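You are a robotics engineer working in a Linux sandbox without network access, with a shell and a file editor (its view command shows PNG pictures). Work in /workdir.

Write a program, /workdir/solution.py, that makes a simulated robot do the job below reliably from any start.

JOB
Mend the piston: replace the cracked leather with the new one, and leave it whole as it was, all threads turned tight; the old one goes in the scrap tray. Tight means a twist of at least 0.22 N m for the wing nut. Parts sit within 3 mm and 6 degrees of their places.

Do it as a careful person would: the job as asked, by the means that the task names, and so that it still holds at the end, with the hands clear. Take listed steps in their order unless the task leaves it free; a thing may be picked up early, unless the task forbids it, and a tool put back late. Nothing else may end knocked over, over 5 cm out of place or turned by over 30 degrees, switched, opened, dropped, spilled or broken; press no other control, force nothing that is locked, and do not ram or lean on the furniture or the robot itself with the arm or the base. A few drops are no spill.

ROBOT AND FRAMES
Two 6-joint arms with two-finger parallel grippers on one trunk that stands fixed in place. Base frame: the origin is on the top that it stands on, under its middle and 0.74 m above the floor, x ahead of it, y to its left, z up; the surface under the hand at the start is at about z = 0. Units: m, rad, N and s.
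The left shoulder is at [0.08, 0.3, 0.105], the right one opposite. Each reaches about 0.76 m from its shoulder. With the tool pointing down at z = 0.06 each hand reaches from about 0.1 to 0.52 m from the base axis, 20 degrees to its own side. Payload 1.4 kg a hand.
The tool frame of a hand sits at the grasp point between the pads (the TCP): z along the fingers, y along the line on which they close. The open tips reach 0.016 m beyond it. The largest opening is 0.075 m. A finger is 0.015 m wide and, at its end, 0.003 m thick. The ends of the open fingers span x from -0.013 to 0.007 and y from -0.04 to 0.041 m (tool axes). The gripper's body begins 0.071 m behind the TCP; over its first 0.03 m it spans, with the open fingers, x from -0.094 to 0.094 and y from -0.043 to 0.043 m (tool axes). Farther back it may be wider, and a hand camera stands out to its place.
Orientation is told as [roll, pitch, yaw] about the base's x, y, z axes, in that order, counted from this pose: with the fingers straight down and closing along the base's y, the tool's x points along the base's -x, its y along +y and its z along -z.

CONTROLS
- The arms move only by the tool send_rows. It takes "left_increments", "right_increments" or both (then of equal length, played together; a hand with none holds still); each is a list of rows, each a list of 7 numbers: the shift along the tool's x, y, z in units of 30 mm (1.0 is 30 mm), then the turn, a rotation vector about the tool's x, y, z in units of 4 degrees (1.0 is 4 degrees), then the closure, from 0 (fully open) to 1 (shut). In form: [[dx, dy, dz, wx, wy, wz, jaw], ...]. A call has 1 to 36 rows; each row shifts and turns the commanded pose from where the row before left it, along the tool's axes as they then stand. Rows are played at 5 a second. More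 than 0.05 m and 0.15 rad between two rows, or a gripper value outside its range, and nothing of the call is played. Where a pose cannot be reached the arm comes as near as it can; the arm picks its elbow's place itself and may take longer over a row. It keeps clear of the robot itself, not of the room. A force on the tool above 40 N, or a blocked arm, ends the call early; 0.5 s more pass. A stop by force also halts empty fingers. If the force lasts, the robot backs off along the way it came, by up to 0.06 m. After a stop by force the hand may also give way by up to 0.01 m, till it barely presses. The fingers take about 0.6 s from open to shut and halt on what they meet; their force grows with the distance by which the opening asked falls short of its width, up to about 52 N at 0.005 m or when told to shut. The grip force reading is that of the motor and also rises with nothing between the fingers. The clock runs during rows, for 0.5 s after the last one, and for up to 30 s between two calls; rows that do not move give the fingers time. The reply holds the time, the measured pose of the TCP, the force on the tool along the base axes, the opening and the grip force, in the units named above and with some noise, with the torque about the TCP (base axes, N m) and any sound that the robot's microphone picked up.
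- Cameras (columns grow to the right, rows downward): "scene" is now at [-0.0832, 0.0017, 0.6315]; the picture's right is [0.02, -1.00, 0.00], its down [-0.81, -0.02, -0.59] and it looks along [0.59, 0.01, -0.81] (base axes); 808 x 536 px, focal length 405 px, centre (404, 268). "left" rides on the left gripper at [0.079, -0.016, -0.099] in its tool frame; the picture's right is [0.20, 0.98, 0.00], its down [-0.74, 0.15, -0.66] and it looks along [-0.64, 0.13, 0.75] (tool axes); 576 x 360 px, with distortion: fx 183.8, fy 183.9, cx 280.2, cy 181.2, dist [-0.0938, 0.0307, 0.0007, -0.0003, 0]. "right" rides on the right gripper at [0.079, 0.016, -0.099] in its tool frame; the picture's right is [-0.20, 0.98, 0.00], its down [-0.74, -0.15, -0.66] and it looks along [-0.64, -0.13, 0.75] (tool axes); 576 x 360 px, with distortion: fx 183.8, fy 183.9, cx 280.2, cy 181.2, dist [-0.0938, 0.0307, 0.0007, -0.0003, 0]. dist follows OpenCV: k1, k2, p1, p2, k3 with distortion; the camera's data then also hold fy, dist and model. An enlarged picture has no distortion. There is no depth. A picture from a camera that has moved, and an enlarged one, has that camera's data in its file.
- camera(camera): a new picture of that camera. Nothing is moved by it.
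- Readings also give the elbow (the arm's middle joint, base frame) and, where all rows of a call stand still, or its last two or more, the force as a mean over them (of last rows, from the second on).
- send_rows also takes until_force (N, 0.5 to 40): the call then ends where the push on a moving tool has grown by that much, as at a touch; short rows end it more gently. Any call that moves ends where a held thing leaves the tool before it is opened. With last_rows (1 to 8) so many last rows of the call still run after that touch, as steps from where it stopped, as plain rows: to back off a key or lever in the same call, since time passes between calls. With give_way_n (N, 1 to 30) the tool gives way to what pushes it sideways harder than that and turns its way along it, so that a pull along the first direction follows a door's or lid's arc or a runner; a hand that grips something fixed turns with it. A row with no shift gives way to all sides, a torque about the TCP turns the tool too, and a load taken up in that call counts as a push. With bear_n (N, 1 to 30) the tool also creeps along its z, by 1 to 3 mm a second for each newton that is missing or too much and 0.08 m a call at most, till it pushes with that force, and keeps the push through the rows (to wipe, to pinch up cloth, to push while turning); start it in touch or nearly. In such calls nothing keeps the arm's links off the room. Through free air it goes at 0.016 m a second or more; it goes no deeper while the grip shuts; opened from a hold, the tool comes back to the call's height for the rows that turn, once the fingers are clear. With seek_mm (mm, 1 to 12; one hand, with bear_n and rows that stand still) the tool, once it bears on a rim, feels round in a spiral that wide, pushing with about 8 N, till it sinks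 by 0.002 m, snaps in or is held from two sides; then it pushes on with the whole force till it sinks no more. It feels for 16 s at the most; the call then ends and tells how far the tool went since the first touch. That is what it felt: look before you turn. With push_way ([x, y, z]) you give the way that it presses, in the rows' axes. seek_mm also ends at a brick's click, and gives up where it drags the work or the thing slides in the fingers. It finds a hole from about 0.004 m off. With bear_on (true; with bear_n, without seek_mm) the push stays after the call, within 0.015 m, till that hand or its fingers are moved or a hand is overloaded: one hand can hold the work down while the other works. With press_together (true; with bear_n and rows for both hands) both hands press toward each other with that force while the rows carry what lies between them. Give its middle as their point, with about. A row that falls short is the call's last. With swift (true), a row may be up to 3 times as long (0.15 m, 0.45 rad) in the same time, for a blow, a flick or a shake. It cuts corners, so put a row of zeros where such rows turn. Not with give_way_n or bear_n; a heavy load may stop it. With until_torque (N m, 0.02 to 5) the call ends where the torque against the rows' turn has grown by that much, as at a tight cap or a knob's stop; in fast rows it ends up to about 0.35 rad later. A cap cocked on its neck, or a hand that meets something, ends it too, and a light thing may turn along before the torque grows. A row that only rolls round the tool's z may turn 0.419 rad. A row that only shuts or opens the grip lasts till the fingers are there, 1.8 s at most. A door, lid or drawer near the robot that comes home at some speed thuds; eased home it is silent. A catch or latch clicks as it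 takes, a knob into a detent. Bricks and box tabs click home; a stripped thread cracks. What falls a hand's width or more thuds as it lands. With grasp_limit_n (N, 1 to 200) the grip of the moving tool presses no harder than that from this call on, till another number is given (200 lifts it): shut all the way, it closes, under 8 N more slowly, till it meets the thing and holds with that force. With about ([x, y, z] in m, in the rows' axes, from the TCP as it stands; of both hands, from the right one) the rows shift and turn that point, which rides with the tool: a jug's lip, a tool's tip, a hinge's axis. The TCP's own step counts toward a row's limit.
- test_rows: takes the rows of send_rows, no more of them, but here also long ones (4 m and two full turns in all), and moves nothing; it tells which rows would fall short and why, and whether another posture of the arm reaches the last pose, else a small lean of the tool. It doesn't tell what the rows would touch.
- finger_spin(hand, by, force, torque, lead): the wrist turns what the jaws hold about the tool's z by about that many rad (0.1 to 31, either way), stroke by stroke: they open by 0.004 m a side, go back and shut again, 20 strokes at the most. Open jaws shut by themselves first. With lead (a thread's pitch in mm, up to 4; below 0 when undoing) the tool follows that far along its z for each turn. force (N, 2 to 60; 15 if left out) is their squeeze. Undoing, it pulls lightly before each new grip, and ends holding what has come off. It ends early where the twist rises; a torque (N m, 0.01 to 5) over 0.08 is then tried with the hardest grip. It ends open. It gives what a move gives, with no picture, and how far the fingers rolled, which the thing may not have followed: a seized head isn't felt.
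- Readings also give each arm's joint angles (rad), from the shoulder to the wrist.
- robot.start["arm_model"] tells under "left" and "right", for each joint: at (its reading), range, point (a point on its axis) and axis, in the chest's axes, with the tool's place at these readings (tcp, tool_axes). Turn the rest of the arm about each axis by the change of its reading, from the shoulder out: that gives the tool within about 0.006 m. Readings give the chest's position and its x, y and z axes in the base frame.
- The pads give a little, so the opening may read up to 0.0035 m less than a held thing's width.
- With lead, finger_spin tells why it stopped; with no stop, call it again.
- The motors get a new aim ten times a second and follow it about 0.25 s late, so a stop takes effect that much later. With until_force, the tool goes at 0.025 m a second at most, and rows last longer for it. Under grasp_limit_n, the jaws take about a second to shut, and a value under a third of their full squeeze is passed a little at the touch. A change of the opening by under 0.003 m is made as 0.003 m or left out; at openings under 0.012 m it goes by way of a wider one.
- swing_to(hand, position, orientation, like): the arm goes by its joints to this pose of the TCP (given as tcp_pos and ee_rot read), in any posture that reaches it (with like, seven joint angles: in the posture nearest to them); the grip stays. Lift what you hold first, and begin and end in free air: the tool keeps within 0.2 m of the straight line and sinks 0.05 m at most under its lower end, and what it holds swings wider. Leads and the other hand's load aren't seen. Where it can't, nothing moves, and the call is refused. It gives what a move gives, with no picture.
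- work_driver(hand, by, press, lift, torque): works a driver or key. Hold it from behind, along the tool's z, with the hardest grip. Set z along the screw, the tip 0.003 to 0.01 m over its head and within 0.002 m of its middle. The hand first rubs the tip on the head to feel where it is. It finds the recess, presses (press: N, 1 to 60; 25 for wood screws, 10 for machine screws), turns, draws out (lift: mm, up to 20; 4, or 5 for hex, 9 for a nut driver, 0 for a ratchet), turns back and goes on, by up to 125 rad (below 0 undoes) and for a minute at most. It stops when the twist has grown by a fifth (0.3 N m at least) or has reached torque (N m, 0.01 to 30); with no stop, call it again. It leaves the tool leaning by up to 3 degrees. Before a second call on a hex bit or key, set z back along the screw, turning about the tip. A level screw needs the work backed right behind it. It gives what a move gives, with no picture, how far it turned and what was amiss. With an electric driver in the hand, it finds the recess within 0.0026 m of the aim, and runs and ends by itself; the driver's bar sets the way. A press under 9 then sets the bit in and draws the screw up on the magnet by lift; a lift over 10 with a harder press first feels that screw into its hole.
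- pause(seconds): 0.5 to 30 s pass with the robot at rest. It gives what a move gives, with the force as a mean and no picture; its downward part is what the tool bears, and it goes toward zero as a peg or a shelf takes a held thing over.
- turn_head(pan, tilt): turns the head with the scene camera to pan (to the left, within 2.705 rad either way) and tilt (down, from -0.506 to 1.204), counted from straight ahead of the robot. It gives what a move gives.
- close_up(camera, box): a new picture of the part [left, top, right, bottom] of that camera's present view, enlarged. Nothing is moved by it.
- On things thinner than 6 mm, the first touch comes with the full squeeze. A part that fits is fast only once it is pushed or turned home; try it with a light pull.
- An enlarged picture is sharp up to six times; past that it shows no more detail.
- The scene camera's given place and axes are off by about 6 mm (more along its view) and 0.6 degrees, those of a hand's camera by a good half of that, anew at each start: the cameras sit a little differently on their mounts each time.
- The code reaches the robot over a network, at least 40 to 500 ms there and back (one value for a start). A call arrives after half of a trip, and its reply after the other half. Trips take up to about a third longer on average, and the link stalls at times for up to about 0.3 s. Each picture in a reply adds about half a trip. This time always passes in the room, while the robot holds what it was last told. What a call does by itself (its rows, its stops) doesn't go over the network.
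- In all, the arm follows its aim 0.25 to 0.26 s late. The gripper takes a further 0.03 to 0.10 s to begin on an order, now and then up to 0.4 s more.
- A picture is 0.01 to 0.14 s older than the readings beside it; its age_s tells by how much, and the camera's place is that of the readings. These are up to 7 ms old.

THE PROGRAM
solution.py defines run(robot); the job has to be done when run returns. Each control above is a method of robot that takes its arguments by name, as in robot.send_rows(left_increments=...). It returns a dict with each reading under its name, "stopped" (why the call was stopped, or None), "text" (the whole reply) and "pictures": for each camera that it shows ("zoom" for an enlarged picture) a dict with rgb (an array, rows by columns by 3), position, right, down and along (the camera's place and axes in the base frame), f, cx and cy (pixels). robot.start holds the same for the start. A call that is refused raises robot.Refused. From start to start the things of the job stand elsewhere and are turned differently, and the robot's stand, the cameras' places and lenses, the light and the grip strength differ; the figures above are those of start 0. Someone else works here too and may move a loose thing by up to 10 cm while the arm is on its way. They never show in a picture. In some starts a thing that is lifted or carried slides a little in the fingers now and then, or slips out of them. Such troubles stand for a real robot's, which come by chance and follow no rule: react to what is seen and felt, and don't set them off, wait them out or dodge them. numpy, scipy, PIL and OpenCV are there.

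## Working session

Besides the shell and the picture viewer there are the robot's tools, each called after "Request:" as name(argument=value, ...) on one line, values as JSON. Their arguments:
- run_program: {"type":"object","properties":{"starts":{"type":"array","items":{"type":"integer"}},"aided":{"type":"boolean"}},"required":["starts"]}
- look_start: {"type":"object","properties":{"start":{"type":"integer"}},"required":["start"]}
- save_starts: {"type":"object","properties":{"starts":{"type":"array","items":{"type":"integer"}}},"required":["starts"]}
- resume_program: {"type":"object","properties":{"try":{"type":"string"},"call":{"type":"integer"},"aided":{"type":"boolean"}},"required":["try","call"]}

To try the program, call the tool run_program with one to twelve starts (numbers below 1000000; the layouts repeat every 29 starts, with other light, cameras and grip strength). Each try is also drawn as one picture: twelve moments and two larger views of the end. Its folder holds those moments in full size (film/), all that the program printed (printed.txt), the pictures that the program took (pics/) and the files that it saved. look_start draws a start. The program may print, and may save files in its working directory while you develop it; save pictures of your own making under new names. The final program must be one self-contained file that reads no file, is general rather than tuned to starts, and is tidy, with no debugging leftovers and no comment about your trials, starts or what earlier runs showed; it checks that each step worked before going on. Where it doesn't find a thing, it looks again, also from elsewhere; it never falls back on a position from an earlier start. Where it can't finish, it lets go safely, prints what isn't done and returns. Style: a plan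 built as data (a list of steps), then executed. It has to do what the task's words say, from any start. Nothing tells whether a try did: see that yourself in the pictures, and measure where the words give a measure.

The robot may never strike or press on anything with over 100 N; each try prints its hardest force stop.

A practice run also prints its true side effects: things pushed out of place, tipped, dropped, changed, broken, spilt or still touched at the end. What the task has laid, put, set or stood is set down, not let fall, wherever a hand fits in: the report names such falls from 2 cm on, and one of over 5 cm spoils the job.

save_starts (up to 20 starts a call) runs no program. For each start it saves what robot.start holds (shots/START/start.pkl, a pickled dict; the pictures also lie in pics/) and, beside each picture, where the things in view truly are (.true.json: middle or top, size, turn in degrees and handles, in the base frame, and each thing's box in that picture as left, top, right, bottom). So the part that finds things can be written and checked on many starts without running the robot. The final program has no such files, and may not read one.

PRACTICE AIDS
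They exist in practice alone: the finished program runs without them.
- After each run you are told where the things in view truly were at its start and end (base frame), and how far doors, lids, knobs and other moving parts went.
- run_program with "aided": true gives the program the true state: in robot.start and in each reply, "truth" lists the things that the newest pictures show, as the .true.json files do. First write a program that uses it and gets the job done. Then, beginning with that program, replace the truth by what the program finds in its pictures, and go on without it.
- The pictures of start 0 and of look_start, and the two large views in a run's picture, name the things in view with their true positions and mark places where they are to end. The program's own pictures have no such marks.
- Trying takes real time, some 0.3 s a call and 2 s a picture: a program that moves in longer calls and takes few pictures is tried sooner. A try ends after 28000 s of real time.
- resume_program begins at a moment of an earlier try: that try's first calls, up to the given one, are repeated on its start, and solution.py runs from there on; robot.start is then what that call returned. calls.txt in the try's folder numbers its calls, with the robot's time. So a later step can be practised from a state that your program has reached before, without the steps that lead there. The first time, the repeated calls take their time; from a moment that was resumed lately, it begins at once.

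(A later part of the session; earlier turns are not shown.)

```bash
cd /workdir/dev && cat c5_bench.py
```

```text
# ---------------------------------------------------------------- the bench

def headings(middle, widest=120):
    """Headings about a middle one, the nearest first."""
    return [middle + turn * DEG for turn in sorted(range(-widest, widest + 1, 15), key=abs)]


def apart(a, b):
    return norm((a - b)[:2])


class Bench:
    """What stands where, how to find it, and how to get about between the things."""
    AMPLE, SCANT = 0.025, 0.008     # room around the hand

    def __init__(self, robot):
        self.arms = [Arm(robot, "left"), Arm(robot, "right")]
        self.head = Camera(robot, "scene")
        self.stack = [PAIR, DISC, WEIGHT, COLLAR, NUT]
        self.rod = None
        self.places = {}    # poses of the things that are known to be on the table
        self.hints = {}     # where things were last

    @property
    def piston(self):
        return piston_with(*self.stack)

    def other(self, arm):
        return self.arms[arm is self.arms[0]]

    def obstacles(self, ignore=None):
        things = {**self.places, **({self.piston: self.rod} if self.rod else {})}
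        return np.vstack([column(np.zeros(3), 0.045, 0.6)] + [column(arm.base, 0.045, 0.12) for arm in self.arms]
                         + [thing.bulk_at(pose) for thing, pose in things.items() if thing is not ignore])

    def choose(self, arm, options, poses, gap, ignore=None, floor=-0.06):
        """The first option whose tool poses are well in reach and have ample room, else the best; and its room."""
        obstacles, best = self.obstacles(ignore), (None, self.SCANT)
        for option in options:
            room = self.AMPLE
            for pose in poses(option):
                joints = arm.solve(pose)
                room = min(room, 0.2 * arm.slack(joints))
                if room > best[1]:
                    room = min(room, arm.room(joints, gap, obstacles, floor))
                if room <= best[1]:
                    break
            else:
                best = option, room
                if room == self.AMPLE:
                    break
        return best

    def go(self, arm, goal):
        """Go to a pose through free air, no higher than it takes."""
        arm.resync()
        arm.aside, other = False, self.other(arm)
        obstacles, best = np.vstack([self.obstacles(), other.bulk(other.joints, other.gap)]), (-1.0, None)
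        for height in (0.0, 0.07, 0.11, 0.15, 0.19, 0.22, 0.25, 0.29):
            try:
                path = arm.route(goal, height)
            except Trouble:
                continue
            rooms = [arm.room(joints, arm.gap, obstacles) for joints in path]
            spare = min(rooms) - min(self.AMPLE, rooms[0], rooms[-1])
            if spare > -0.003:
                return arm.follow(path)
            if min(rooms) > max(best[0], self.SCANT):
                best = min(rooms), path
        if best[1] is None:
            raise Trouble("no free way for the arm")
        arm.follow(best[1])

    def retire(self, arm):
        """Take the hand aside, high over the table."""
        if not arm.aside:
            heading = arm.outward * 25 * DEG
            self.go(arm, Pose(arm.base + rotation(Z * heading) @ (0.21, 0, 0.16), hand_axes(heading, 15 * DEG)))
            arm.aside = True

    def travel(self, arm, goal):
        """Go to a pose, once the other hand has made way."""
        self.retire(self.other(arm))
        self.go(arm, goal)

    def see(self, camera, thing, guess, reach=0.006, stances=(Pose(),)):
        """Take a close picture of the thing, and give its pose."""
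        view = camera.zoom(guess(thing.points), reach)
        share, pose = locate(view, thing.shape, [guess @ stance for stance in stances], reach, reach)
        if share < SURE:
            raise Trouble(f"the {thing.name} is not where it was expected")
        return pose

    def look_out(self, arm, point, turn):
        """Bring the hand camera to where it overlooks the table around a point; tells whether it could."""
        def poses(heading):
            return [Pose(point + rotation(Z * heading) @ (-0.09, 0, height), hand_axes(heading, 8 * DEG))]

        for height in (0.14, 0.19):
            heading, _ = self.choose(arm, headings(arm.bearing(point) + turn, 30), poses, arm.gap)
            if heading is not None:
                with suppress(Trouble):
                    self.travel(arm, poses(heading)[0])
                    return True
        return False

    def outlooks(self, hint):
        """Bring one camera after the other into place; yields it with the area that it is to search."""
        def from_hands(point, turn):
            for arm in sorted(self.arms, key=lambda each: (each.part is not None, apart(each.base, point))):
                if self.look_out(arm, point, turn):
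                    yield arm, point, (0.12, 0.12), 0.04
                    return

        table = (0.28, 0.0), (0.21, 0.48), 0.06
        if hint is not None:
            yield from from_hands(hint * [1, 1, 0], 0)
        yield self.head, *table
        for arm in self.arms:
            self.retire(arm)
        yield self.head, *table
        tiles = sorted(grid((0.32, 0), (0.2, 0.5), 0.2), key=lambda tile: 0 if hint is None else apart(tile, hint))
        for tile in tiles:
            yield self.head, tile, (0.12, 0.12), 0.06
        for turn in (0, 50 * DEG, -50 * DEG):
            for tile in tiles:
                yield from from_hands(tile, turn)

    def may_stand(self, thing, pose, view):
        """Whether a thing that seems to be there is on the table, and not another thing or a picture of one."""
        eye, foot = view.camera.p, grounded(view, pose, Pose()).p
        if LEAFLET in self.places and cdist(np.linspace(eye, foot, 100), self.places[LEAFLET](LEAFLET.bulk[:, :3])).min() < 0.017:
            return False
        if thing is TRAY and self.rod and apart(foot, self.rod.p) < 0.07:
            return False
        return abs(thing.lift(pose)) < 0.045 and all(apart(pose.p, other.p) > 0.025 for known, other in self.places.items() if known is not TRAY)

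    def find(self, thing):
        """Search the table for a thing, and give its pose."""
        for camera, middle, reach, spacing in self.outlooks(self.hints.get(thing)):
            view, fits = camera.zoom(grid(middle, reach, spacing), 0.03), []
            guesses = scan(view, thing.shape, thing.stances, middle, reach, spacing)
            for guess in [guess for guess in guesses if self.may_stand(thing, guess, view)][:3]:
                share, pose = locate(camera.zoom(guess(thing.points), 0.012), thing.shape, [guess], 0.012, 0.02)
                if share > SURE + 0.1 and self.may_stand(thing, pose, view):
                    fits.append((share, pose))
            if fits:
                pose = max(fits, key=lambda fit: fit[0])[1]
                return grounded(view, pose, pose.shifted(-Z * thing.lift(pose))) if camera is self.head else pose
        raise Trouble(f"the {thing.name} is nowhere to be seen")

    def place_of(self, thing):
        if thing not in self.places:
            self.places[thing] = self.find(thing)
        return self.places[thing]

    def confirm(self, arm, thing, reach, stances=(Pose(),)):
        """See a thing again where it was; if it has gone, it will be searched for."""
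        guess = self.places.pop(thing)
        self.hints[thing] = guess.p
        self.places[thing] = self.see(arm, thing, guess, reach, stances)
        return self.places[thing]

    def free_spot(self, arm, taker):
        """A clear spot where the arm can set down what it holds, and the taker can get it."""
        grip = arm.part.grip
        obstacles = self.obstacles()
        low = obstacles[obstacles[:, 2] < 0.08]
        spots = sorted(grid((0.28, 0), (0.12, 0.5), 0.02), key=lambda spot: apart(spot, self.rod.p) + 0.7 * apart(spot, taker.base))
        for clear in (0.08, 0.06, 0.045):
            for spot in spots:
                if (cdist([spot[:2]], low[:, :2])[0] - low[:, 3]).min() < clear or any(not 0.2 < apart(spot, each.base) < 0.45 for each in (arm, taker)):
                    continue
                heading, room = self.choose(arm, headings(arm.bearing(spot), 15), lambda h: [arm.placing(Pose(spot), h)], grip.opening)
                if room > 0.3 * clear and self.best_grip(taker, arm.part, Pose(spot), [grip])[1] > 0.3 * clear:
                    return spot, heading
        raise Trouble("no free spot on the table")

    def best_grip(self, arm, part, pose, grips, heading=None):
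        """The grip and heading for taking a part off the table, and the room that they leave."""
        heading = arm.bearing(pose.p) if heading is None else heading
        ways = headings(heading)
        if not part.shape.round:
            wings = heading + wrap(np.arctan2(pose.R[1, 0], pose.R[0, 0]) - heading, np.pi)
            ways = [wings, wings + np.pi]
        options = [(replace(grip, aside=aside), way) for grip in grips for way in ways for aside in {grip.aside, -grip.aside}]
        return self.choose(arm, options, lambda option: [gripping(pose.raised(lift), *option) for lift in (0, 0.06)], grips[0].opening, part)
```

```bash
cd /workdir/dev && cat c6_job.py
```

```text
# ---------------------------------------------------------------- the job

class Job(Bench):
    """The steps. Each sets out from what is known at the time, so it can be tried again after a mishap."""
    STROKE = 90 * DEG       # the nut is turned from this roll of the hand to the opposite one
    TIGHT = 0.36            # N m on the nut, beyond what the running wrist shows

    def __init__(self, robot):
        super().__init__(robot)
        self.main = self.helper = None
        self.joined = True      # the cracked leather still clings to the seat
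        self.sightings = []     # where the rod appears at various rolls of the hand

    # ---- getting ready

    def survey(self):
        for pose in scan(self.head.whole, LEAFLET.shape, LEAFLET.stances, (0.45, 0), (0.15, 0.42), 0.06)[:1]:
            self.places[LEAFLET] = grounded(self.head.whole, pose, Pose(R=pose.R))
        self.rod = Pose(self.find(self.piston).p)
        self.main, self.helper = sorted(self.arms, key=lambda arm: apart(arm.base, self.rod.p))
        for arm in self.arms:
            self.retire(arm)
            self.calibrate(arm)
        self.place_of(TRAY)
        self.place_of(NEW)

    def calibrate(self, arm):
        """Find where the hand camera really sits, from its view of the open fingers."""
        share, pose = locate(arm.zoom(arm.pose(FINGERS.points), 0.012), FINGERS.shape, [arm.pose], 0.012, 0.012, tilt=0.001)
        if share > SURE:
            arm.mount_error = arm.mount_error + arm.pose.R.T @ (arm.pose(TIP) - pose(TIP))

    # ---- parts and the table

    def see_held(self, arm, view=None):
        """Measure how the part sits in the fingers."""
        guess = arm.pose @ arm.held
        view = view or arm.zoom(guess(arm.part.points), 0.01)
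        share, pose = locate(view, arm.part.gripped, [guess], 0.008, 0.008)
        if arm.part is PAIR:
            bare = locate(view, SEAT.shape, [guess.raised(SEAT.seat - PAIR.seat)], 0.008, 0.008)
            if bare[0] > max(share, SURE):
                (share, pose), arm.part, self.joined = bare, SEAT, False
                self.hints[OLD] = self.hints[PAIR]
        if share < SURE:
            raise Trouble(f"the {arm.part.name} is not seen in the hand")
        arm.held = arm.pose.inverse() @ pose

    def seize(self, arm, part, pose, grip):
        arm.shut(grip)
        held = arm.pose.inverse() @ pose
        if part.shape.round:
            held.R = swing(np.sign(held.axis[2]) * Z, held.axis) @ (np.eye(3) if held.axis[2] > 0 else TOOL_DOWN)
        arm.part, arm.held = part, held
        self.places.pop(part, None)
        self.hints[part] = pose.p

    def pick_up(self, arm, part, grips):
        """Take a part off the table; tells whether the arm has a way to."""
        def standing(pose):
            return pose if pose.axis[2] > 0 else part.flipped(pose)

        pose, heading = self.place_of(part), None
        for hover, reach in ((0.04, 0.03), (0.008, 0.012)):
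            way, _ = self.best_grip(arm, part, standing(pose), grips, heading)
            if way is None:
                return False
            grip, heading = way
            if arm.opening != grip.opening or arm.gap < grip.opening - 0.004:
                arm.open(grip.opening)
            self.travel(arm, gripping(standing(pose).raised(part.height + hover - grip.tips), grip, heading))
            pose = self.confirm(arm, part, reach, [Pose()] if part.shape.round else part.stances)
        for _ in range(3):
            arm.move(gripping(standing(pose), grip, heading))
            pose = self.confirm(arm, part, 0.006)
            if norm(gripping(standing(pose), grip, heading)(TIP) - arm.pose(TIP)) < 0.002:
                break
        self.seize(arm, part, pose, grip)
        arm.move(arm.pose.shifted(Z * 0.035))
        self.see_held(arm)
        return True

    def set_down(self, arm, spot, heading, opening=None):
        """Lower the held part till it rests on the spot, let go and see that it stands there."""
        part, goal = arm.part, arm.placing(Pose(spot), heading)
        heights = []
        with suppress(Stopped):
            for height in np.arange(0.018, -0.035, -0.003):
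                arm.move(goal.shifted(Z * height))
                heights.append(arm.pose.p[2])
                if len(heights) > 2 and heights[-3] - heights[-1] < 0.0025:
                    break
            arm.move(arm.pose)
        self.places[part] = arm.pose @ arm.held
        arm.open(opening)
        arm.move(arm.pose.shifted(Z * (part.height + 0.025)), step=0.01)
        self.confirm(arm, part, 0.012)

    def park(self, arm, taker):
        spot, heading = self.free_spot(arm, taker)
        self.travel(arm, arm.placing(Pose(spot + Z * 0.035), heading))
        with suppress(Trouble):
            self.see_held(arm)
        self.set_down(arm, spot, heading)

    def fetch(self, arm, part):
        """Get a part into this hand, from wherever it is."""
        other = self.other(arm)
        if arm.part is part:
            return
        if other.part is part:
            self.park(other, arm)
        if arm.part:
            self.park(arm, self.main)
        if self.on_rod(part):
            self.lift_off(part)
            return self.fetch(arm, part) if arm is not self.main else None
        if not self.pick_up(arm, part, [part.grip]):
            grips = [replace(part.grip, tilt=tilt * DEG) for tilt in (20, 0, 40)]
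            mover = next((each for each in (arm, other) if not each.part and self.pick_up(each, part, grips)), None)
            if mover is None:
                raise Trouble(f"the {part.name} is out of reach")
            self.park(mover, arm)
            self.fetch(arm, part)

    # ---- parts and the rod

    def see_rod(self, reach=0.006, tilt=2 * DEG, view=None):
        view = view or self.main.zoom(self.rod(self.piston.points), reach)
        share, rod = locate(view, self.piston.shape, [self.rod], reach, reach, tilt)
        if share < SURE - 0.1:
            raise Trouble("the piston is not where it was expected")
        self.rod = rod

    def see_both(self, tilt=0.3 * DEG, reach=0.006):
        """Measure the held part and the rod in one picture; gives the part's foot in the rod's frame."""
        arm = self.main
        view = arm.zoom(np.vstack([self.rod(self.piston.points), (arm.pose @ arm.held)(arm.part.points)]), 0.006)
        self.see_held(arm, view)
        view.covers = [(arm.part.shape, arm.pose @ arm.held)]
        self.see_rod(reach, tilt, view)
        return self.foot()

    def foot(self):
        return self.rod.inverse()(self.main.pose(self.main.held.p))

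    def see_on_rod(self, part, heights, stances=(Pose(),)):
        """Measure the rod, and a part on it at one of the heights, in one picture; gives the part's pose."""
        def guesses():
            return [self.rod.raised(height) @ stance for height in heights for stance in stances]

        below = piston_with(*[other for other in self.stack if other is not part])
        view = self.main.zoom(np.vstack([self.rod(below.points)] + [guess(part.points) for guess in guesses()]), 0.01)
        self.see_rod(0.012, 1 * DEG, view)
        share, pose = locate(view, part.shape, guesses(), 0.004, 0.003 * part.shape.round, 3 * DEG)
        if share < SURE:
            raise Trouble(f"the {part.name} is not seen on the rod")
        view.covers = [(part.shape, pose)]
        share, rod = refine([view], below.shape, self.rod, 0.5 * DEG)
        if share > SURE - 0.1:
            self.rod = rod
        return pose

    def height_of(self, pose):
        return float(self.rod.inverse()(pose.p)[2])

    def over_rod(self, heading=None):
        """Bring the empty hand over the rod and measure it."""
        arm = self.main
        heading = arm.bearing(self.rod.p) if heading is None else heading
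        top = ROD_TOP + (0.045 if NUT in self.stack else 0.025)
        self.travel(arm, arm.within_reach(gripping(self.rod.raised(top), COLLAR.grip, heading)))
        self.see_rod(0.03 if not self.sightings else 0.012, 5 * DEG)

    def on_rod(self, part):
        """Whether the part is on the rod; one that was lost near it is looked for there."""
        if part not in self.stack and part not in self.places and apart(self.hints[part], self.rod.p) < 0.06 and not self.main.part:
            with suppress(Trouble):
                self.over_rod()
                self.see_on_rod(part, [part.seat, ROD_TOP] if part is NUT else [part.seat], part.stances)
                self.stack.append(part)
        return part in self.stack

    def heading_at_rod(self, part, poses):
        """A heading for sliding the part along the rod."""
        arm = self.main
        heading, _ = self.choose(arm, headings(arm.bearing(self.rod.p), 75), lambda heading: [
            poses(self.rod.raised(height), heading) for height in (part.seat, ROD_TOP + 0.005)], part.grip.opening, self.piston)
        if heading is None:
            raise Trouble("the rod is out of reach")
        return heading

    def lift_off(self, part):
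        """Take the uppermost part off the rod."""
        arm, grip = self.main, part.grip
        if part is NUT:
            return self.unscrew()
        heading = self.heading_at_rod(part, lambda pose, heading: gripping(pose, grip, heading))
        arm.open(grip.opening)
        self.over_rod(heading)
        clear = gripping(self.rod.raised(ROD_TOP + 0.005), grip, heading)
        for lift in (0.006, 0, 0):
            arm.move(gripping(self.rod.raised(part.seat + lift), grip, heading), step=0.01)
            self.see_rod()
            if norm(gripping(self.rod.raised(part.seat), grip, heading)(TIP) - arm.pose(TIP)) < 0.0015:
                break
        self.seize(arm, part, self.rod.raised(part.seat), grip)
        self.stack.remove(part)
        arm.move(clear, arm.within_reach(clear.shifted(self.rod.axis * 0.02)))
        self.see_held(arm)

    def align(self, heading):
        """Bring the held part's hole just over the rod's tip."""
        arm = self.main
        self.travel(arm, arm.within_reach(arm.placing(self.rod.raised(ROD_TOP + 0.03), heading)))
        self.see_both(3 * DEG, 0.012)
        for _ in range(5):
            arm.move(arm.placing(self.rod.raised(ROD_TOP + 0.004), heading))
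            if norm(self.see_both()[:2]) < 0.0009:
                break

    def feel(self, goal, radius):
        """Bear on the rod's tip and feel round in a spiral."""
        across = [rotation(self.rod.axis * k * 36 * DEG) @ self.rod.R[:, 0] * radius * min(1, k / 14) for k in range(1, 21)]
        self.main.move(*[goal.shifted(offset) for offset in across], goal)

    def fit(self, part):
        """Put a part on the rod and slide it down to its place."""
        arm = self.main
        if self.on_rod(part):
            return
        self.fetch(arm, part)
        heading = self.heading_at_rod(part, arm.placing)
        self.hints[part] = self.rod.p
        self.align(heading)
        goal = arm.placing(self.rod.raised(ROD_TOP - 0.009), heading)
        arm.move(goal, step=0.002)
        for radius in (0.0015, 0.003, 0.0045):
            if self.foot()[2] > ROD_TOP - 0.0055:
                self.feel(goal, radius)
        height = self.see_both(0.5 * DEG)[2]
        for stage in np.linspace(height, part.seat - 0.003, int((height - part.seat) / 0.03) + 2)[1:]:
            if height > ROD_TOP - 0.004:
                raise Trouble(f"the {part.name} did not go onto the rod")
            arm.move(arm.placing(self.rod.raised(stage), heading))
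            height = self.see_both(1 * DEG)[2]
            if height > max(stage, part.seat) + 0.005:
                raise Trouble(f"the {part.name} is stuck on the rod")
        arm.move(arm.pose)
        arm.open()
        self.back_off(arm)
        self.stack.append(part)
        self.over_rod(heading)
        if abs(self.height_of(self.see_on_rod(part, [part.seat])) - part.seat) > 0.004:
            raise Trouble(f"the {part.name} does not sit at its place")

    # ---- the wing nut

    def wrench(self, roll, foot):
        """The pose of the upright hand around the nut, at a roll from the arm's own direction."""
        rolls = np.array([seen for seen, _ in self.sightings])
        tips = np.array([rod([0, 0, ROD_TOP]) for _, rod in self.sightings])
        terms = np.c_[rolls * 0 + 1, np.cos(rolls), np.sin(rolls)]
        tip = [1, np.cos(roll), np.sin(roll)] @ np.linalg.solve(terms.T @ terms + np.diag([0, 0.01, 0.01]), terms.T @ tips)
        axis = self.sightings[0][1].axis
        return self.main.within_reach(Pose(tip + axis * (foot + 0.012 - ROD_TOP), hand_axes(self.main.bearing(tips[0]) + roll, 0, axis)))

    def roll(self, start, end, foot, lead=0.0):
        rolls = np.linspace(start, end, int(abs(end - start) / 0.135) + 2)[1:]
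        self.main.move(*[self.wrench(roll, foot + lead * (roll - start) / (2 * np.pi)) for roll in rolls], step=0.01)

    def surround_nut(self, foot, last):
        """Lower the open hand around the nut, and learn where the rod appears as the hand rolls; gives the nut's foot."""
        arm = self.main
        arm.open(arm.OPEN)
        self.over_rod()
        self.sightings, roll = [(0.0, self.rod)], 0.0
        arm.move(self.wrench(roll, foot))
        for goal in (0.0, -last, last):
            self.roll(roll, goal, foot)
            foot = self.height_of(self.see_on_rod(NUT, np.arange(NUT.seat, ROD_TOP + 0.001, 0.005), NUT.stances))
            self.sightings, roll = (self.sightings if goal else []) + [(goal, self.rod)], goal
        return foot

    def grasp_nut(self, here, start, foot):
        """Roll the open hand to the start of a stroke and grip the nut along its wings; gives roll and foot."""
        arm = self.main
        self.roll(here, start, foot)
        nut = self.see_on_rod(NUT, [foot], NUT.stances)
        self.sightings.append((start, self.rod))
        middle = np.sign(start) * 16 * DEG
        roll = middle + wrap(np.arctan2(nut.R[1, 0], nut.R[0, 0]) - arm.bearing(self.rod.p) - middle, np.pi)
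        foot = self.height_of(nut)
        self.roll(start, roll, foot)
        arm.shut(NUT.grip)
        return roll, foot

    def comes_free(self):
        """Pull lightly on the gripped nut; gives its pose if it comes."""
        arm = self.main
        with suppress(Stopped):
            arm.move(arm.within_reach(arm.pose.shifted(self.rod.axis * 0.007)), step=0.003)
        along = Pose(R=self.rod.R.T @ arm.pose.R @ TOOL_DOWN)
        along.R = swing(along.axis, Z) @ along.R
        nut = self.see_on_rod(NUT, [ROD_TOP - 0.001, ROD_TOP + 0.006], [along @ spun(turn) for turn in range(-24, 25, 12)])
        return nut if self.height_of(nut) > ROD_TOP + 0.003 else None

    def unscrew(self):
        arm, here = self.main, -self.STROKE
        foot = self.surround_nut(NUT.seat, here)
        for _ in range(24):
            roll, foot = self.grasp_nut(here, -self.STROKE, foot)
            here = self.STROKE
            self.roll(roll, here, foot, PITCH)
            nut = self.comes_free() if foot > ROD_TOP - 0.0035 else None
            if nut:
                self.stack.remove(NUT)
                arm.part, arm.held, self.hints[NUT] = NUT, arm.pose.inverse() @ nut, nut.p
                return self.back_off(arm)
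            arm.open()
        raise Trouble("the wing nut does not come off")

    def start_nut(self):
        """Set the nut on the rod's tip and turn it till the thread holds it."""
        arm = self.main
        if self.on_rod(NUT):
            return
        self.fetch(arm, NUT)
        self.hints[NUT] = self.rod.p
        turns = arm.bearing(self.rod.p) + np.linspace(45, -45, 13) * DEG
        self.align(turns[0])
        goal = arm.placing(self.rod.raised(ROD_TOP - 0.004), turns[0])
        arm.move(goal, step=0.002)
        self.feel(goal, 0.0035)
        for third in np.split(turns[1:], 3):
            self.see_both()
            arm.move(*[arm.placing(self.rod.raised(ROD_TOP - 0.003), heading) for heading in third])
        if self.comes_free():
            raise Trouble("the wing nut did not take the thread")
        arm.open(arm.OPEN)
        self.stack.append(NUT)
        self.back_off(arm)

    def tighten(self):
        """Run the nut down stroke by stroke, feeling the twist, till it is tight."""
        arm, here = self.main, self.STROKE
        foot = self.surround_nut(ROD_TOP - 0.001, here)
        running = [0.08]
        for _ in range(30):
            here, foot = self.grasp_nut(here, self.STROKE, foot)
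            twist = 0.0
            while here > -self.STROKE + 1e-6 and twist < self.TIGHT:
                step = (2 if twist > 0.15 else 8 if foot < NUT.seat + 0.004 else 60) * DEG
                goal = max(here - step, -self.STROKE)
                self.roll(here, goal, foot, PITCH)
                here, foot = goal, foot + PITCH * (goal - here) / (2 * np.pi)
                twist = arm.torque @ self.rod.axis - np.median(running)
                if step > 10 * DEG:
                    running.append(arm.torque @ self.rod.axis)
            arm.open()
            if twist >= self.TIGHT:
                self.back_off(arm)
                self.over_rod()
                if abs(self.height_of(self.see_on_rod(NUT, [foot], NUT.stances)) - NUT.seat) > 0.004:
                    raise Trouble("the wing nut is tight before it is down")
                return
        raise Trouble("the wing nut does not get tight")

    # ---- the cracked leather

    def meeting(self):
        """Where the seat is held out, lying level, and each hand's heading there."""
        holder, helper = self.main, self.helper

        def holding(heading):
            return [holder.placing(frame, heading)]

        def taking(heading):
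            return [gripping(OLD.flipped(frame).raised(back), OLD.grip, heading) for back in (0, 0.07)]

        best = self.SCANT, None
        for place in sorted((spot + Z * z for spot in grid((0.28, 0), (0.08, 0.12), 0.04) for z in (0.14, 0.18, 0.22, 0.26)),
                            key=lambda place: place[2] + apart(place, np.array([0.28, 0, 0]))):
            frame = Pose(place, swing(Z, Y * holder.outward))
            hold, room = self.choose(holder, np.array([0, 45, 90]) * DEG * holder.outward, holding, holder.gap, floor=0.01)
            if room > best[0]:
                take, more = self.choose(helper, np.array([0, 45, 90]) * DEG * helper.outward, taking, helper.OPEN, floor=0.01)
                if min(room, more) > best[0]:
                    best = min(room, more), (frame, hold, take)
            if best[0] == self.AMPLE:
                break
        if best[1] is None:
            raise Trouble("no room for both hands to meet")
        return best[1]

    def strip(self):
        """Lift the seat off with the cracked leather, and pull that off it with the other hand."""
        holder, helper = self.main, self.helper
        if self.joined:
            self.fetch(holder, PAIR)
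        if not self.joined:
            return
        frame, hold, take = self.meeting()
        self.travel(holder, holder.placing(frame, hold))
        self.see_held(holder)
        pose = holder.pose @ holder.held

        def facing(back):
            return gripping(OLD.flipped(pose).raised(back), OLD.grip, take)

        helper.open(OLD.grip.opening)
        self.go(helper, facing(0.07))
        try:
            for back, reach in ((0.022, 0.035), (0, 0.008), (0, 0.005)):
                pose = self.see(helper, PAIR, pose, reach)
                helper.move(facing(back))
            for squeeze in (0, 0.002, 0.004):
                self.seize(helper, OLD, pose, replace(OLD.grip, shut=OLD.grip.shut - squeeze))
                for back in (0.006, 0.012, 0.04):
                    with suppress(Stopped):
                        helper.move(facing(back), step=0.002)
                self.see_held(holder)
                if not self.joined:
                    self.hints[OLD] = pose.p
                    break
                helper.open()
                pose = self.see(helper, PAIR, pose, 0.008)
                helper.move(facing(0))
            else:
                raise Trouble("the cracked leather does not come off the seat")
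        finally:
            helper.move(facing(0.07), step=0.01)

    def scrap(self):
        """Lay the cracked leather in the tray."""
        def lying():
            return self.places[TRAY].inverse()(self.places[OLD].p) if OLD in self.places else np.ones(3)

        arm = min(self.arms, key=lambda each: apart(each.base, self.place_of(TRAY).p))
        self.fetch(arm, OLD)
        for hover, reach in ((0.09, 0.035), (0.045, 0.012)):
            tray = self.places[TRAY]
            heading, _ = self.choose(arm, headings(arm.bearing(tray.p), 90),
                                     lambda heading: [arm.placing(Pose(tray.p + Z * lift), heading) for lift in (TRAY_FLOOR, hover)], 0.064)
            if heading is None:
                raise Trouble("the scrap tray is out of reach")
            self.travel(arm, arm.placing(Pose(tray.p + Z * hover), heading))
            tray = self.confirm(arm, TRAY, reach, [spun(turn) for turn in (-8, 0, 8)])
        self.set_down(arm, tray.p + Z * TRAY_FLOOR, heading, 0.064)
        self.confirm(arm, TRAY, 0.012)
        if (abs(lying()[:2]) > TRAY_INSIDE - 0.02).any():
            raise Trouble("the cracked leather is not in the tray")

    # ---- the rest

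    def set_aside(self, part):
        if part not in self.places:
            self.fetch(self.main, part)
            self.park(self.main, self.main)

    def back_off(self, arm):
        """Rise straight out of whatever the hand is in."""
        tip = arm.pose(TIP)
        at_rod = self.rod is not None and apart(tip, self.rod([0, 0, tip[2]])) < 0.045
        rise = (ROD_TOP + 0.028 + (arm.part.grip.tips if arm.part else 0) if at_rod else 0.05) - tip[2]
        if rise > 0.003:
            arm.move(arm.within_reach(arm.pose.shifted((self.rod.axis if at_rod else Z) * rise)), step=0.008)

    def recover(self):
        """After a mishap, note what has left the hands and bring them into free air."""
        for arm in self.arms:
            if arm.part and arm.gap < 0.4 * arm.part.grip.width:
                self.hints[arm.part], arm.part = arm.pose.p, None
            if not arm.part and arm.gap < arm.opening - 0.004:
                arm.open()
            self.back_off(arm)

    def withdraw(self):
        """Set down what the hands still hold, and take them aside."""
        for arm in self.arms:
            if arm.part:
                self.park(arm, arm)
            self.retire(arm)


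PLAN = [
    ("find the things", Job.survey),
    ("unscrew the wing nut and set it aside", Job.set_aside, NUT),
    ("set the collar aside", Job.set_aside, COLLAR),
    ("set the valve weight aside", Job.set_aside, WEIGHT),
    ("set the valve disc aside", Job.set_aside, DISC),
    ("pull the cracked leather off the valve seat", Job.strip),
    ("set the valve seat aside", Job.set_aside, SEAT),
    ("put the cracked leather in the scrap tray", Job.scrap),
    ("fit the new leather", Job.fit, NEW),
    ("fit the valve seat", Job.fit, SEAT),
    ("fit the valve disc", Job.fit, DISC),
    ("fit the valve weight", Job.fit, WEIGHT),
    ("fit the collar", Job.fit, COLLAR),
    ("start the wing nut on its thread", Job.start_nut),
    ("turn the wing nut tight", Job.tighten),
    ("take the hands clear", Job.withdraw),
]
ATTEMPTS = 6


def run(robot):
    job = Job(robot)
    for index, (words, action, *arguments) in enumerate(PLAN):
        for _ in range(ATTEMPTS):
            try:
                action(job, *arguments)
                break
            except (Trouble, robot.Refused) as trouble:
                print(f"While trying to {words}: {trouble}.")
                with suppress(Trouble, robot.Refused):
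                    job.recover()
        else:
            with suppress(Trouble, robot.Refused):
                job.withdraw()
            print("Not done: " + "; ".join(step[0] for step in PLAN[index:]) + ".")
            return
    print("The piston is mended.")
```

```bash
cd /workdir/dev && cat dbg2.py; echo ------; cat fake.py; echo ------; cat off.py resume.py x1.py ov.py b.sh ed.py; ls /workdir/runs
```

```text
# ======== development only
import builtins, pickle, time, traceback, functools
np.set_printoptions(precision=1,suppress=True,linewidth=200)
_log=open('log.txt','w'); SHOTS={}; _n=[0]; _t0=time.time(); _d=[0]; _last={}; _views=[]
def log(*a): builtins.print(' '*_d[0],*a,file=_log,flush=True)
def print(*a): builtins.print(*a); log('!!!',*a)
def fmt(v):
    if isinstance(v,Arm): return v.side
    if isinstance(v,Thing): return v.name
    if isinstance(v,Pose): return 'P%s'%(v.p*1e3).round().astype(int)
    if isinstance(v,np.ndarray): return str((v*1e3).round(1))
    if isinstance(v,float): return '%.4g'%v
    if isinstance(v,tuple): return '('+','.join(fmt(x) for x in v)+')'
    if isinstance(v,(int,bool,type(None))): return str(v)
    return '.'
def trace(cls,names,ret=False):
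    for name in names.split():
        def make(f,name):
            @functools.wraps(f)
            def g(self,*a,**k):
                log('>',name,*[fmt(x) for x in a],'t=%.0f/%.0f'%(_last.get('t',0),time.time()-_t0)); _d[0]+=1
                try: r=f(self,*a,**k)
                finally: _d[0]-=1
                if ret: log('<',name,fmt(r))
                return r
            return g
        setattr(cls,name,make(getattr(cls,name),name))
trace(Job,'survey pick_up set_down park lift_off align feel fit surround_nut unscrew start_nut tighten strip scrap set_aside recover withdraw go')
trace(Job,'find grasp_nut comes_free free_spot meeting',True)
PLAN=[(w,getattr(Job,f.__name__),*a) for w,f,*a in PLAN]
_read=Arm.read
def read(self,reply):
    _read(self,reply); _last.update(reply); self.reply=reply
    extra=[l for l in reply['text'].split('\n') if not l.startswith(('t:','left_','right_','chest','head','left joints','right joints','stops so far'))]
    if extra and any(extra): log('   TEXT',*[e[:200] for e in extra])
Arm.read=read
_follow=Arm.follow
def follow(self,path):
    _follow(self,path); g=self.forward(path[-1])[0]
    log('  mv',self.side[0],len(path),fmt(g),'err',(self.pose(TIP)-g(TIP))*1e3,'%.1f'%(norm(rotvec(g.R.T@self.pose.R))/DEG),'F',np.array(self.reply[self.side+'_contact_force']),'Tz %.2f'%self.torque[2],'gap %.1f'%(self.gap*1e3),'sl %.2f'%min(self.slack(j) for j in path[::3]))
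Arm.follow=follow
_shut=Arm.shut
def shut(self,grip):
    try: _shut(self,grip)
    finally: log('  shut gap %.1f'%(self.gap*1e3),self.reply[self.side+'_gripper_force'])
Arm.shut=shut
_zoom=Camera.zoom
def zoom(self,points,margin):
    v=_zoom(self,points,margin); v.name='%03d'%_n[0]; _n[0]+=1; v.fits=[]
    cv2.imwrite(v.name+'.jpg',v.rgb[...,::-1],[1,93])
    SHOTS[v.name]=dict(position=v.camera.p,right=v.camera.R[:,0],down=v.camera.R[:,1],along=v.camera.R[:,2],f=v.f,cx=v.centre[0]+.5,cy=v.centre[1]+.5,dist=list(v.dist),fits=[])
    return v
Camera.zoom=zoom
def shape_name(s):
    for t in (OLD,NEW,SEAT,PAIR,DISC,WEIGHT,COLLAR,NUT,TRAY,FINGERS):
        if s is t.shape or s is getattr(t,'gripped',0): return t.name.split()[-1] if t not in (OLD,NEW,PAIR) else {OLD:'old',NEW:'new',PAIR:'pair'}[t]
    return 'rod%d'%len(s.profiles)
_locate=locate
def locate(view,shape,guesses,reach,depth,tilt=10*DEG):
    q,p=_locate(view,shape,guesses,reach,depth,tilt); g=guesses[0]; h=.152 if shape_name(shape)[:3]=='rod' else 0
    d=g.raised(h).inverse()@p.raised(h)
    log('  see',view.name,shape_name(shape),'%.2f'%q,'at',p([0,0,h])*1e3,'d',d.p*1e3,'ax',d.axis[:2]/DEG)
    SHOTS[view.name]['fits'].append((shape_name(shape),q,p.p,p.R,view.outline(shape,p)[1].astype(np.float16))); return q,p
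_sb=Job.see_both
def see_both(self,*a):
    r=_sb(self,*a); log('  FOOT',r*1e3); return r
Job.see_both=see_both
_run=run
def run(robot):
    try: _run(robot)
    except Exception: log(traceback.format_exc()); raise
    finally: pickle.dump(SHOTS,open('shots.pkl','wb')); log('END t=%.0f/%.0f'%(_last.get('t',0),time.time()-_t0),'pictures',_n[0])
------
# offline stand-in: kinematics + crude contacts, perfect vision
import sys,os,pickle,json,glob,time
os.makedirs('/tmp/fk%d'%os.getpid(),exist_ok=True); os.chdir('/tmp/fk%d'%os.getpid())
exec(''.join(open(f).read() for f in sorted(glob.glob('/workdir/dev/c[1-9]_*.py'))))
np.set_printoptions(precision=1,suppress=True,linewidth=200)
class Robot:
    class Refused(Exception): pass
    def __init__(s,n,seed=0,events=''):
        s.start=pickle.load(open(f'/workdir/shots/{n}/start.pkl','rb')); T={t['name']:t for t in json.load(open(f'/workdir/shots/{n}/pics/000_scene.true.json'))['things']}
        tp=lambda k,d=0: Pose([*T[k]['centre'][:2],0],rotation(Z*(T[k]['yaw']+d)*DEG))
        s.rod=Pose(tp('wing nut').p); s.w={NEW:tp('new leather'),TRAY:tp('scrap tray'),LEAFLET:tp('piston leaflet',90)@Pose([-.0965,0,0])}
        for p in (OLD,SEAT,DISC,WEIGHT,COLLAR): s.w[p]=s.rod.raised(p.seat)
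        s.w[NUT]=tp('wing nut').raised(.142); s.turn=0.; s.engaged=True; s.joined=True
        s.k={d:Arm(s,d) for d in ('left','right')}; s.hold={'left':None,'right':None}; s.t=0; s.calls=0; s.pics=0; s.rng=np.random.default_rng(seed); s.events=events; s.tz=0; s.minroom=(1,''); s.note=[]; s.carried=0
        for a in s.k.values(): a.q=a.joints.copy(); a.qc=a.q.copy(); a.cl=0
    def onrod(s,p): return apart(s.w[p].p,s.rod.p)<.006 and s.w[p].p[2]<.152
    def held(s,d,tool):
        h=s.hold[d]
        if not h: return
        p,rel=h; new=tool@rel
        if p is NUT and s.engaged:
            old=s.w[NUT]; dy=wrap(np.arctan2(new.R[1,0],new.R[0,0])-np.arctan2(old.R[1,0],old.R[0,0])); s.turn+=dy
            z=.142+s.turn*PITCH/2/np.pi; s.w[NUT]=Pose(s.rod([0,0,z]),rotation(Z*dy)@old.R); s.tz=(.07 if dy<0 else -.1)+max(0,.25-s.turn*1.1)*(dy<=0)
            if z>.152: s.engaged=False; s.hold[d]=(p,tool.inverse()@s.w[NUT])
            return
        if p is NUT and apart(new.p,s.rod.p)<.002 and new.p[2]<.151: s.engaged=True; s.turn=.009/PITCH*2*np.pi; s.w[NUT]=Pose(s.rod([0,0,.151]),swing(new.axis,Z)@new.R); return
        if p is OLD and s.joined and norm(new.p-s.w[SEAT].raised(-.003).p)>.005: s.joined=False
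        s.w[p]=new
        if p is SEAT and s.joined and not any(x and x[0] is OLD for x in s.hold.values()): s.w[OLD]=new.raised(-.003)
    def fall(s,p):
        f=s.w[p]
        if p is NUT and s.engaged: return
        if apart(f.p,s.rod.p)<.004 and f.p[2]<.153: z=p.seat; s.w[p]=s.rod.raised(z); drop=f.p[2]-z
        else:
            low=f(p.points)[:,2].min()-(.003 if p is SEAT and s.joined else 0); drop=low; q=f.p.copy(); up=np.sign(f.axis[2])
            if low>.02:
                while True:
                    q=f.p+s.rng.normal(size=3)*.05
                    if apart(q,s.rod.p)>.1 and .12<q[0]<.4 and all(apart(q,o.p)>.06 for k,o in s.w.items() if k is not p) and all(apart(q,a.base)>.13 for a in s.k.values()): break
                if 'f' in s.events: up=s.rng.choice([1,-1])
                elif p is not OLD: up=1
            s.w[p]=Pose([*q[:2],(0 if up>0 else p.height)+(.003 if p is SEAT and s.joined and up>0 else 0)],swing(f.axis,Z*up+1e-6)@f.R)
        if p is SEAT and s.joined: s.w[OLD]=s.w[p].raised(-.003)
        if drop>.01: s.note.append('fall %s %.0f'%(p.name,drop*1e3))
    def send_rows(s,left_increments=None,right_increments=None,**o):
        d='left' if left_increments else 'right'; a=s.k[d]; s.calls+=1; s.t+=.7; stop=None
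        rows=left_increments or right_increments; assert len(rows)<=36
        for r in rows:
            r=np.array(r); assert norm(r[:3])*.03<=.05 and norm(r[3:6])*4*DEG<=.15 and 0<=r[6]<=1; s.t+=.2
            a.command=a.command@Pose(r[:3]*.03,rotation(r[3:6]*4*DEG)); a.qc=a.solve(a.command,a.qc)
            assert a.slack(a.qc)>-1e-3,'limit'
            h=s.hold[d]; a.part=h and h[0]; sag=a.sag(a.qc); a.part=None
            a.q=np.clip(a.q,a.qc-sag-a.FRICTION,a.qc-sag+a.FRICTION); tool=a.forward(a.q)[0]
            if h:
                f=tool@h[1]; low=f(h[0].points)[:,2].min()-(h[0].seat if apart(f.p,s.rod.p)<.006 else 0)
                if low<0 and not(h[0] is NUT and s.engaged): tool=tool.shifted(-Z*low)
            a.pose=tool; s.held(d,tool)
            for p in (NEW,TRAY,SEAT,DISC,WEIGHT,COLLAR,NUT):
                if 'm' in s.events and s.w[p].p[2]<.01 and not (h and h[0] is p) and .1<norm(tool.p-s.w[p].p)<.15 and s.rng.random()<.015 and not(p is TRAY and apart(s.w[OLD].p,s.w[p].p)<.07):
                    q=s.w[p].p+rotation(Z*s.rng.random()*7)@X*s.rng.uniform(.05,.1); r_=.07*(p is TRAY)
                    if apart(q,s.rod.p)>.1+r_ and .1<q[0]<.42 and all(apart(q,o.p)>.06+r_+.07*(k is TRAY) for k,o in s.w.items() if k is not p) and all(apart(q,a.base)>.12+r_ for a in s.k.values()) and s.w[LEAFLET].inverse()(q)[0]<-.04-r_: s.w[p]=Pose(q,s.w[p].R); s.note.append('moved '+p.name)
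            if h and 's' in s.events and not(h[0] is NUT and s.engaged) and s.rng.random()<.003 and not (h[0] is OLD and s.joined):
                s.hold[d]=None; s.fall(h[0]); a.gap=(1-a.cl)*.075; stop='the held thing left the tool'; a.command=tool; a.qc=a.q.copy(); s.note.append('slip '+h[0].name); break
            if r[6]!=a.cl:
                gap=(1-r[6])*.075
                if r[6]>a.cl and not h:
                    tip=tool(TIP); a.gap=gap
                    for p in (NUT,COLLAR,WEIGHT,DISC,SEAT,NEW,OLD):
                        l=s.w[p].inverse()(tip); wall=p in(NEW,OLD) and abs(np.hypot(*l[:2])-.0265)<.006
                        if (np.hypot(*l[:2])<.012 or wall) and -.005<l[2]<p.height+.003 and not(p is SEAT and (l[2]<.01 and s.joined)):
                            s.hold[d]=(p,tool.inverse()@s.w[p]); a.gap=max(gap,.0036 if wall else p.grip.width if p is not NEW else .05); break
                elif r[6]<a.cl:
                    a.gap=gap; s.hold[d]=None
                    if h and not(h[0] is OLD and s.joined) and not any(x and x[0] is h[0] for x in s.hold.values()): s.fall(h[0])
                a.cl=r[6]
            own=a.bulk(a.q,a.gap)
            for name,ob in (('leaflet',LEAFLET.bulk_at(s.w[LEAFLET])),)+((('piston',piston_with(*[p for p in (OLD,NEW,SEAT,DISC,WEIGHT,COLLAR,NUT) if s.onrod(p)]).bulk_at(s.rod)),) if apart(tool(TIP),s.rod.p)>.04 else ()):
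                s.minroom=min(s.minroom,(round(float(((cdist(own[:,:3],ob[:,:3])-ob[:,3]).min(1)-own[:,3]).min()),3),name,s.step))
        return s.reply(stop)
    def reply(s,stop=None):
        R={'stopped':stop,'text':'','t':s.t}
        for d,a in s.k.items():
            q=np.zeros(7); q[a.JOINTS]=a.q
            R.update({d+'_tcp_pos':a.pose.p,d+'_ee_rot':Rotation.from_matrix(a.pose.R@TOOL_DOWN).as_euler('xyz'),d+'_joint angles':q,d+'_wrist_torque':[0,0,s.tz],d+'_finger_gap':a.gap})
        return R
    def swing_to(s,hand,position,orientation,like):
        a=s.k[hand]; a.command=Pose(position,Rotation.from_euler('xyz',orientation).as_matrix()@TOOL_DOWN); return s.reply()
    def truth(s,shape):
        if shape is FINGERS.shape: return []
        if shape is PAIR.shape: return [s.w[OLD]] if s.joined else []
        for t,p in s.w.items():
            if shape is t.shape or shape is getattr(t,'gripped',0): return [] if t is SEAT and s.joined else [p]
        return [s.rod]
def zoom(self,points,margin):
    R.pics+=1; v=View.__new__(View); v.__dict__.update(self.whole.__dict__); v.covers=[]; return v
Camera.zoom=zoom
def locate(view,shape,guesses,reach,depth,tilt=0):
    for p in R.truth(shape):
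        for g in guesses:
            if norm(p.p-g.p)<1.3*reach+.002 and angle(p.axis,g.axis)<.5 and view.shows(view.project(p.p+p.axis*.01*(1+9*(p is R.rod)))):
                if shape.round: return .8,Pose(p.p,swing(g.axis,p.axis)@g.R)
                return .8,(p if p.R[:,0]@g.R[:,0]>=0 else p@Pose(R=rotation(Z*np.pi)))
    return .1,guesses[0]
def refine(views,shape,pose,tilt=0): return .8,pose
def scan(view,shape,stances,middle,reach,spacing):
    return [p for p in R.truth(shape) if (abs(p.p[:2]-np.array(middle)[:2])<np.array(reach)+.03).all() and view.shows(view.project(p.p)) and min(angle(p.axis,s.axis) for s in stances)<.5]
def mk(w,f):
    def g(*a):
        R.step=w; return f(*a)
    return g
PLAN=[(w,mk(w,f),*a) for w,f,*a in PLAN]
if __name__=='__main__':
  for n in eval(sys.argv[1]):
    R=Robot(n%29,n,sys.argv[2] if len(sys.argv)>2 else ''); t0=time.time(); out=[]
    import builtins
    def print(*a): out.append(' '.join(map(str,a)).replace('While trying to ','')[:150])
    run(R)
    ok=all(R.onrod(p) and abs(R.w[p].p[2]-p.seat)<.002 and R.w[p].axis[2]>0 for p in (NEW,SEAT,DISC,WEIGHT,COLLAR,NUT)) and apart(R.w[OLD].p,R.w[TRAY].p)<.02
    builtins.print(n,'OK' if ok else 'FAIL','t %.0f calls %d pics %d cpu %.0f'%(R.t,R.calls,R.pics,time.time()-t0),R.minroom,R.note,out[:-1] if ok else out[-7:],flush=True)
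------
import pickle,glob,os,sys,json
_d=os.getcwd(); os.chdir('/tmp')
exec(''.join(open(f).read() for f in sorted(glob.glob('/workdir/dev/c[1-9]_*.py'))))
os.chdir(_d); np.set_printoptions(precision=2,suppress=True,linewidth=200)
class Fake:
    def __init__(s,n): s.start=pickle.load(open(f'/workdir/shots/{n}/start.pkl','rb')); s.truth={t['name']:t for t in json.load(open(f'/workdir/shots/{n}/pics/000_scene.true.json'))['things']}
def load(run,name):
    d=glob.glob('/workdir/runs/%03d_*'%run)[0] if isinstance(run,int) else '/workdir/runs/'+run
    S=pickle.load(open(d+'/shots.pkl','rb')); name=[k for k in S if k.startswith(name)][0]; m=S[name]
    m['rgb']=cv2.imread(d+'/'+name+'.png')[...,::-1].copy(); v=View(m); v.poses=[Pose(*p) for p in m['poses']]; v.extra=m['extra']; return v
def draw(v,fits,k=1):
    im=cv2.resize((255*(v.rgb/255.)**.7).astype(np.uint8),None,fx=k,fy=k,interpolation=cv2.INTER_CUBIC)
    for s,p in fits:
        for u in v.outline(s,p)[1]: im[int(round((u[1]+.5)*k-.5)),int(round((u[0]+.5)*k-.5))]=(0,255,0)
    return im
def save(ims,cols,f='/tmp/m.png'):
    h=max(i.shape[0] for i in ims); w=max(i.shape[1] for i in ims); W=np.zeros((h*((len(ims)+cols-1)//cols),w*cols,3),np.uint8)
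    for k,i in enumerate(ims): W[k//cols*h:k//cols*h+i.shape[0],k%cols*w:k%cols*w+i.shape[1]]=i
    cv2.imwrite(f,W[...,::-1])
def shot(run,n):
    d=sorted(glob.glob('/workdir/runs/*'+run))[-1]; m=pickle.load(open(d+'/shots.pkl','rb'))['%03d'%n]; m['rgb']=cv2.imread(d+'/%03d.jpg'%n)[...,::-1].copy(); v=View(m); v.fits=[(f[0],f[1],Pose(f[2],f[3])) for f in m['fits']]; return v

def resumed(robot):
    st=dict(robot.pause(seconds=.5)); st['arm_model']={'left': {'at': [0.00855, 0.43197, 0.00017, 1.31388, 1.41424, 1.56434, 0.0096], 'range': [[-2.58309, 3.01942], [-1.53589, 2.05949], [0.0, 0.0], [0.03491, 3.05433], [-1.53589, 1.53589], [0.03491, 3.10669], [-2.05949, 2.05949]], 'point': [[0.06, 0.3, -0.0409], [0.08, 0.2998, 0.0], [0.08, 0.2998, 0.0], [0.1905, 0.2989, 0.2398], [0.4422, 0.2967, 0.2562], [0.4803, 0.2964, 0.1815], [0.4402, 0.2965, 0.1469]], 'axis': [[0.0, 0.0, -1.0], [0.0085, 1.0, 0.0], [0.0, 0.0, 0.0], [0.0085, 1.0, 0.0], [0.0085, 1.0, 0.0], [0.9998, -0.0085, -0.0185], [0.0186, 0.0063, 0.9998]], 'slides': [False, False, False, False, False, False, False], 'tcp': [0.3938, 0.2957, 0.0167], 'tool_axes': [[-0.9998, -0.001, 0.0186], [-0.0011, 1.0, -0.0062], [-0.0186, -0.0063, -0.9998]]}, 'right': {'at': [0.00768, 0.44436, 0.0, 1.28491, 1.42855, 1.56382, 0.01414], 'range': [[-2.58309, 3.01942], [-1.53589, 2.05949], [0.0, 0.0], [0.03491, 3.05433], [-1.53589, 1.53589], [0.03491, 3.10669], [-2.05949, 2.05949]], 'point': [[0.06, -0.3, -0.0409], [0.08, -0.2998, 0.0], [0.08, -0.2998, 0.0], [0.1935, -0.2989, 0.2384], [0.4449, -0.297, 0.259], [0.4832, -0.2967, 0.1844], [0.4431, -0.2968, 0.1497]], 'axis': [[0.0, 0.0, 1.0], [-0.0077, 1.0, 0.0], [0.0, 0.0, 0.0], [-0.0077, 1.0, 0.0], [-0.0077, 1.0, 0.0], [-0.9998, -0.0077, 0.0162], [-0.0163, 0.0069, -0.9998]], 'slides': [False, False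, False, False, False, False, False], 'tcp': [0.397, -0.2956, 0.0195], 'tool_axes': [[-0.9998, 0.0064, 0.0163], [0.0065, 1.0, 0.0068], [-0.0163, 0.0069, -0.9998]]}}
    st['pictures']={c:robot.camera(camera=c)['pictures'][c] for c in ('left','right','scene')}
    robot.start=st
def sync(a,pose):
    r=a.robot.swing_to(hand=a.side,position=[float(v) for v in pose.p],orientation=[float(v) for v in Rotation.from_matrix(pose.R@TOOL_DOWN).as_euler('xyz')])
    a.read(r); a.command=pose; show(a,'sync',pose)
def run(robot):
    resumed(robot); job=Job(robot); a=job.arms[1]; a.closure=1-.053/.075; a.adrift=True; a.resync()
    def rep(w):
        log(w,'gap %.1f'%(a.gap*1e3),a.reply['right_gripper_force']); a.zoom(a.pose(np.array([[0,0,.01]])),.045)
    rep('start')
    for g in (.047,.041):
        a.closure=1-g/.075; a.play([a.command]*3); rep(g)
    for f in (3,5):
        a.closure=1; a.play([a.command]*2,grasp_limit_n=f); rep(f); a.play([a.command]*5); rep(f)
    job.retire(a); rep('retired')
    job.go(a,Pose((.3,-.3,.05),hand_axes(0,25*DEG))); rep('low')
    for f in (8,15,30):
        a.closure=1; a.play([a.command]*8,grasp_limit_n=f); rep(f)
    a.open(.064); rep('open'); pickle.dump(SHOTS,open('shots.pkl','wb'))
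import sys,glob,pickle,cv2,numpy as np
# ov.py run cols width ids...
r=sys.argv[1]; d=sorted(glob.glob('/workdir/runs/*'+r if '_' in r else '/workdir/runs/%03d_*'%int(r)))[-1]; cols=int(sys.argv[2]); w=int(sys.argv[3]); S=pickle.load(open(d+'/shots.pkl','rb')); ims=[]
ids=[]
for a in sys.argv[4:]: ids+=list(range(int(a.split('-')[0]),int(a.split('-')[-1])+1))
for i in ids:
    n='%03d'%i; im=(255*(cv2.imread(d+'/'+n+'.jpg')/255.)**.7).astype(np.uint8); k=w/im.shape[1]; im=cv2.resize(im,None,fx=k,fy=k,interpolation=cv2.INTER_AREA)[:int(w*.667)]
    for j,(name,q,p,R,px) in enumerate(S[n]['fits']):
        for u in px[::2].astype(float):
            x,y=int((u[0]+.5)*k),int((u[1]+.5)*k)
            if y<im.shape[0] and x<im.shape[1]: im[y,x]=[(0,255,0),(255,255,0),(255,0,255)][j%3]
    cv2.putText(im,n+' '+' '.join('%s %.2f'%f[:2] for f in S[n]['fits']),(2,12),0,.4,(0,255,255),1); ims.append(im)
h=max(i.shape[0] for i in ims); W=np.zeros((h*((len(ims)+cols-1)//cols),w*cols,3),np.uint8)
for k,i in enumerate(ims): W[k//cols*h:k//cols*h+i.shape[0],k%cols*w:k%cols*w+i.shape[1]]=i[:,:w]
cv2.imwrite('/tmp/m.png',W)
#!/bin/bash
cd /workdir/dev; cat c[1-9]_*.py "$@" > ../solution.py; python3 -m py_compile ../solution.py
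import sys
def sub(f,a,b,n=1):
    s=open('/workdir/dev/'+f).read(); assert s.count(a)>=1,(f,a[:60]); assert n==0 or s.count(a)==n,(f,s.count(a),a[:60]); open('/workdir/dev/'+f,'w').write(s.replace(a,b))
def cut(f,a,b,new):
    s=open('/workdir/dev/'+f).read(); i=s.index(a); j=s.index(b,i+1) if b else len(s); open('/workdir/dev/'+f,'w').write(s[:i]+new+s[j:])
003_start0
004_start0
005_start0
006_start5
007_start0
007_start33
008_start0
009_start0
010_start0
011_start0
012_start0
013_start0
014_start0
015_start0
016_start0
017_start0
018_start0
019_start0
020_start0
021_start0
022_start0
023_start0
024_start31
024_start36
025_start31
025_start34
025_start36
025_start38
026_start31
```

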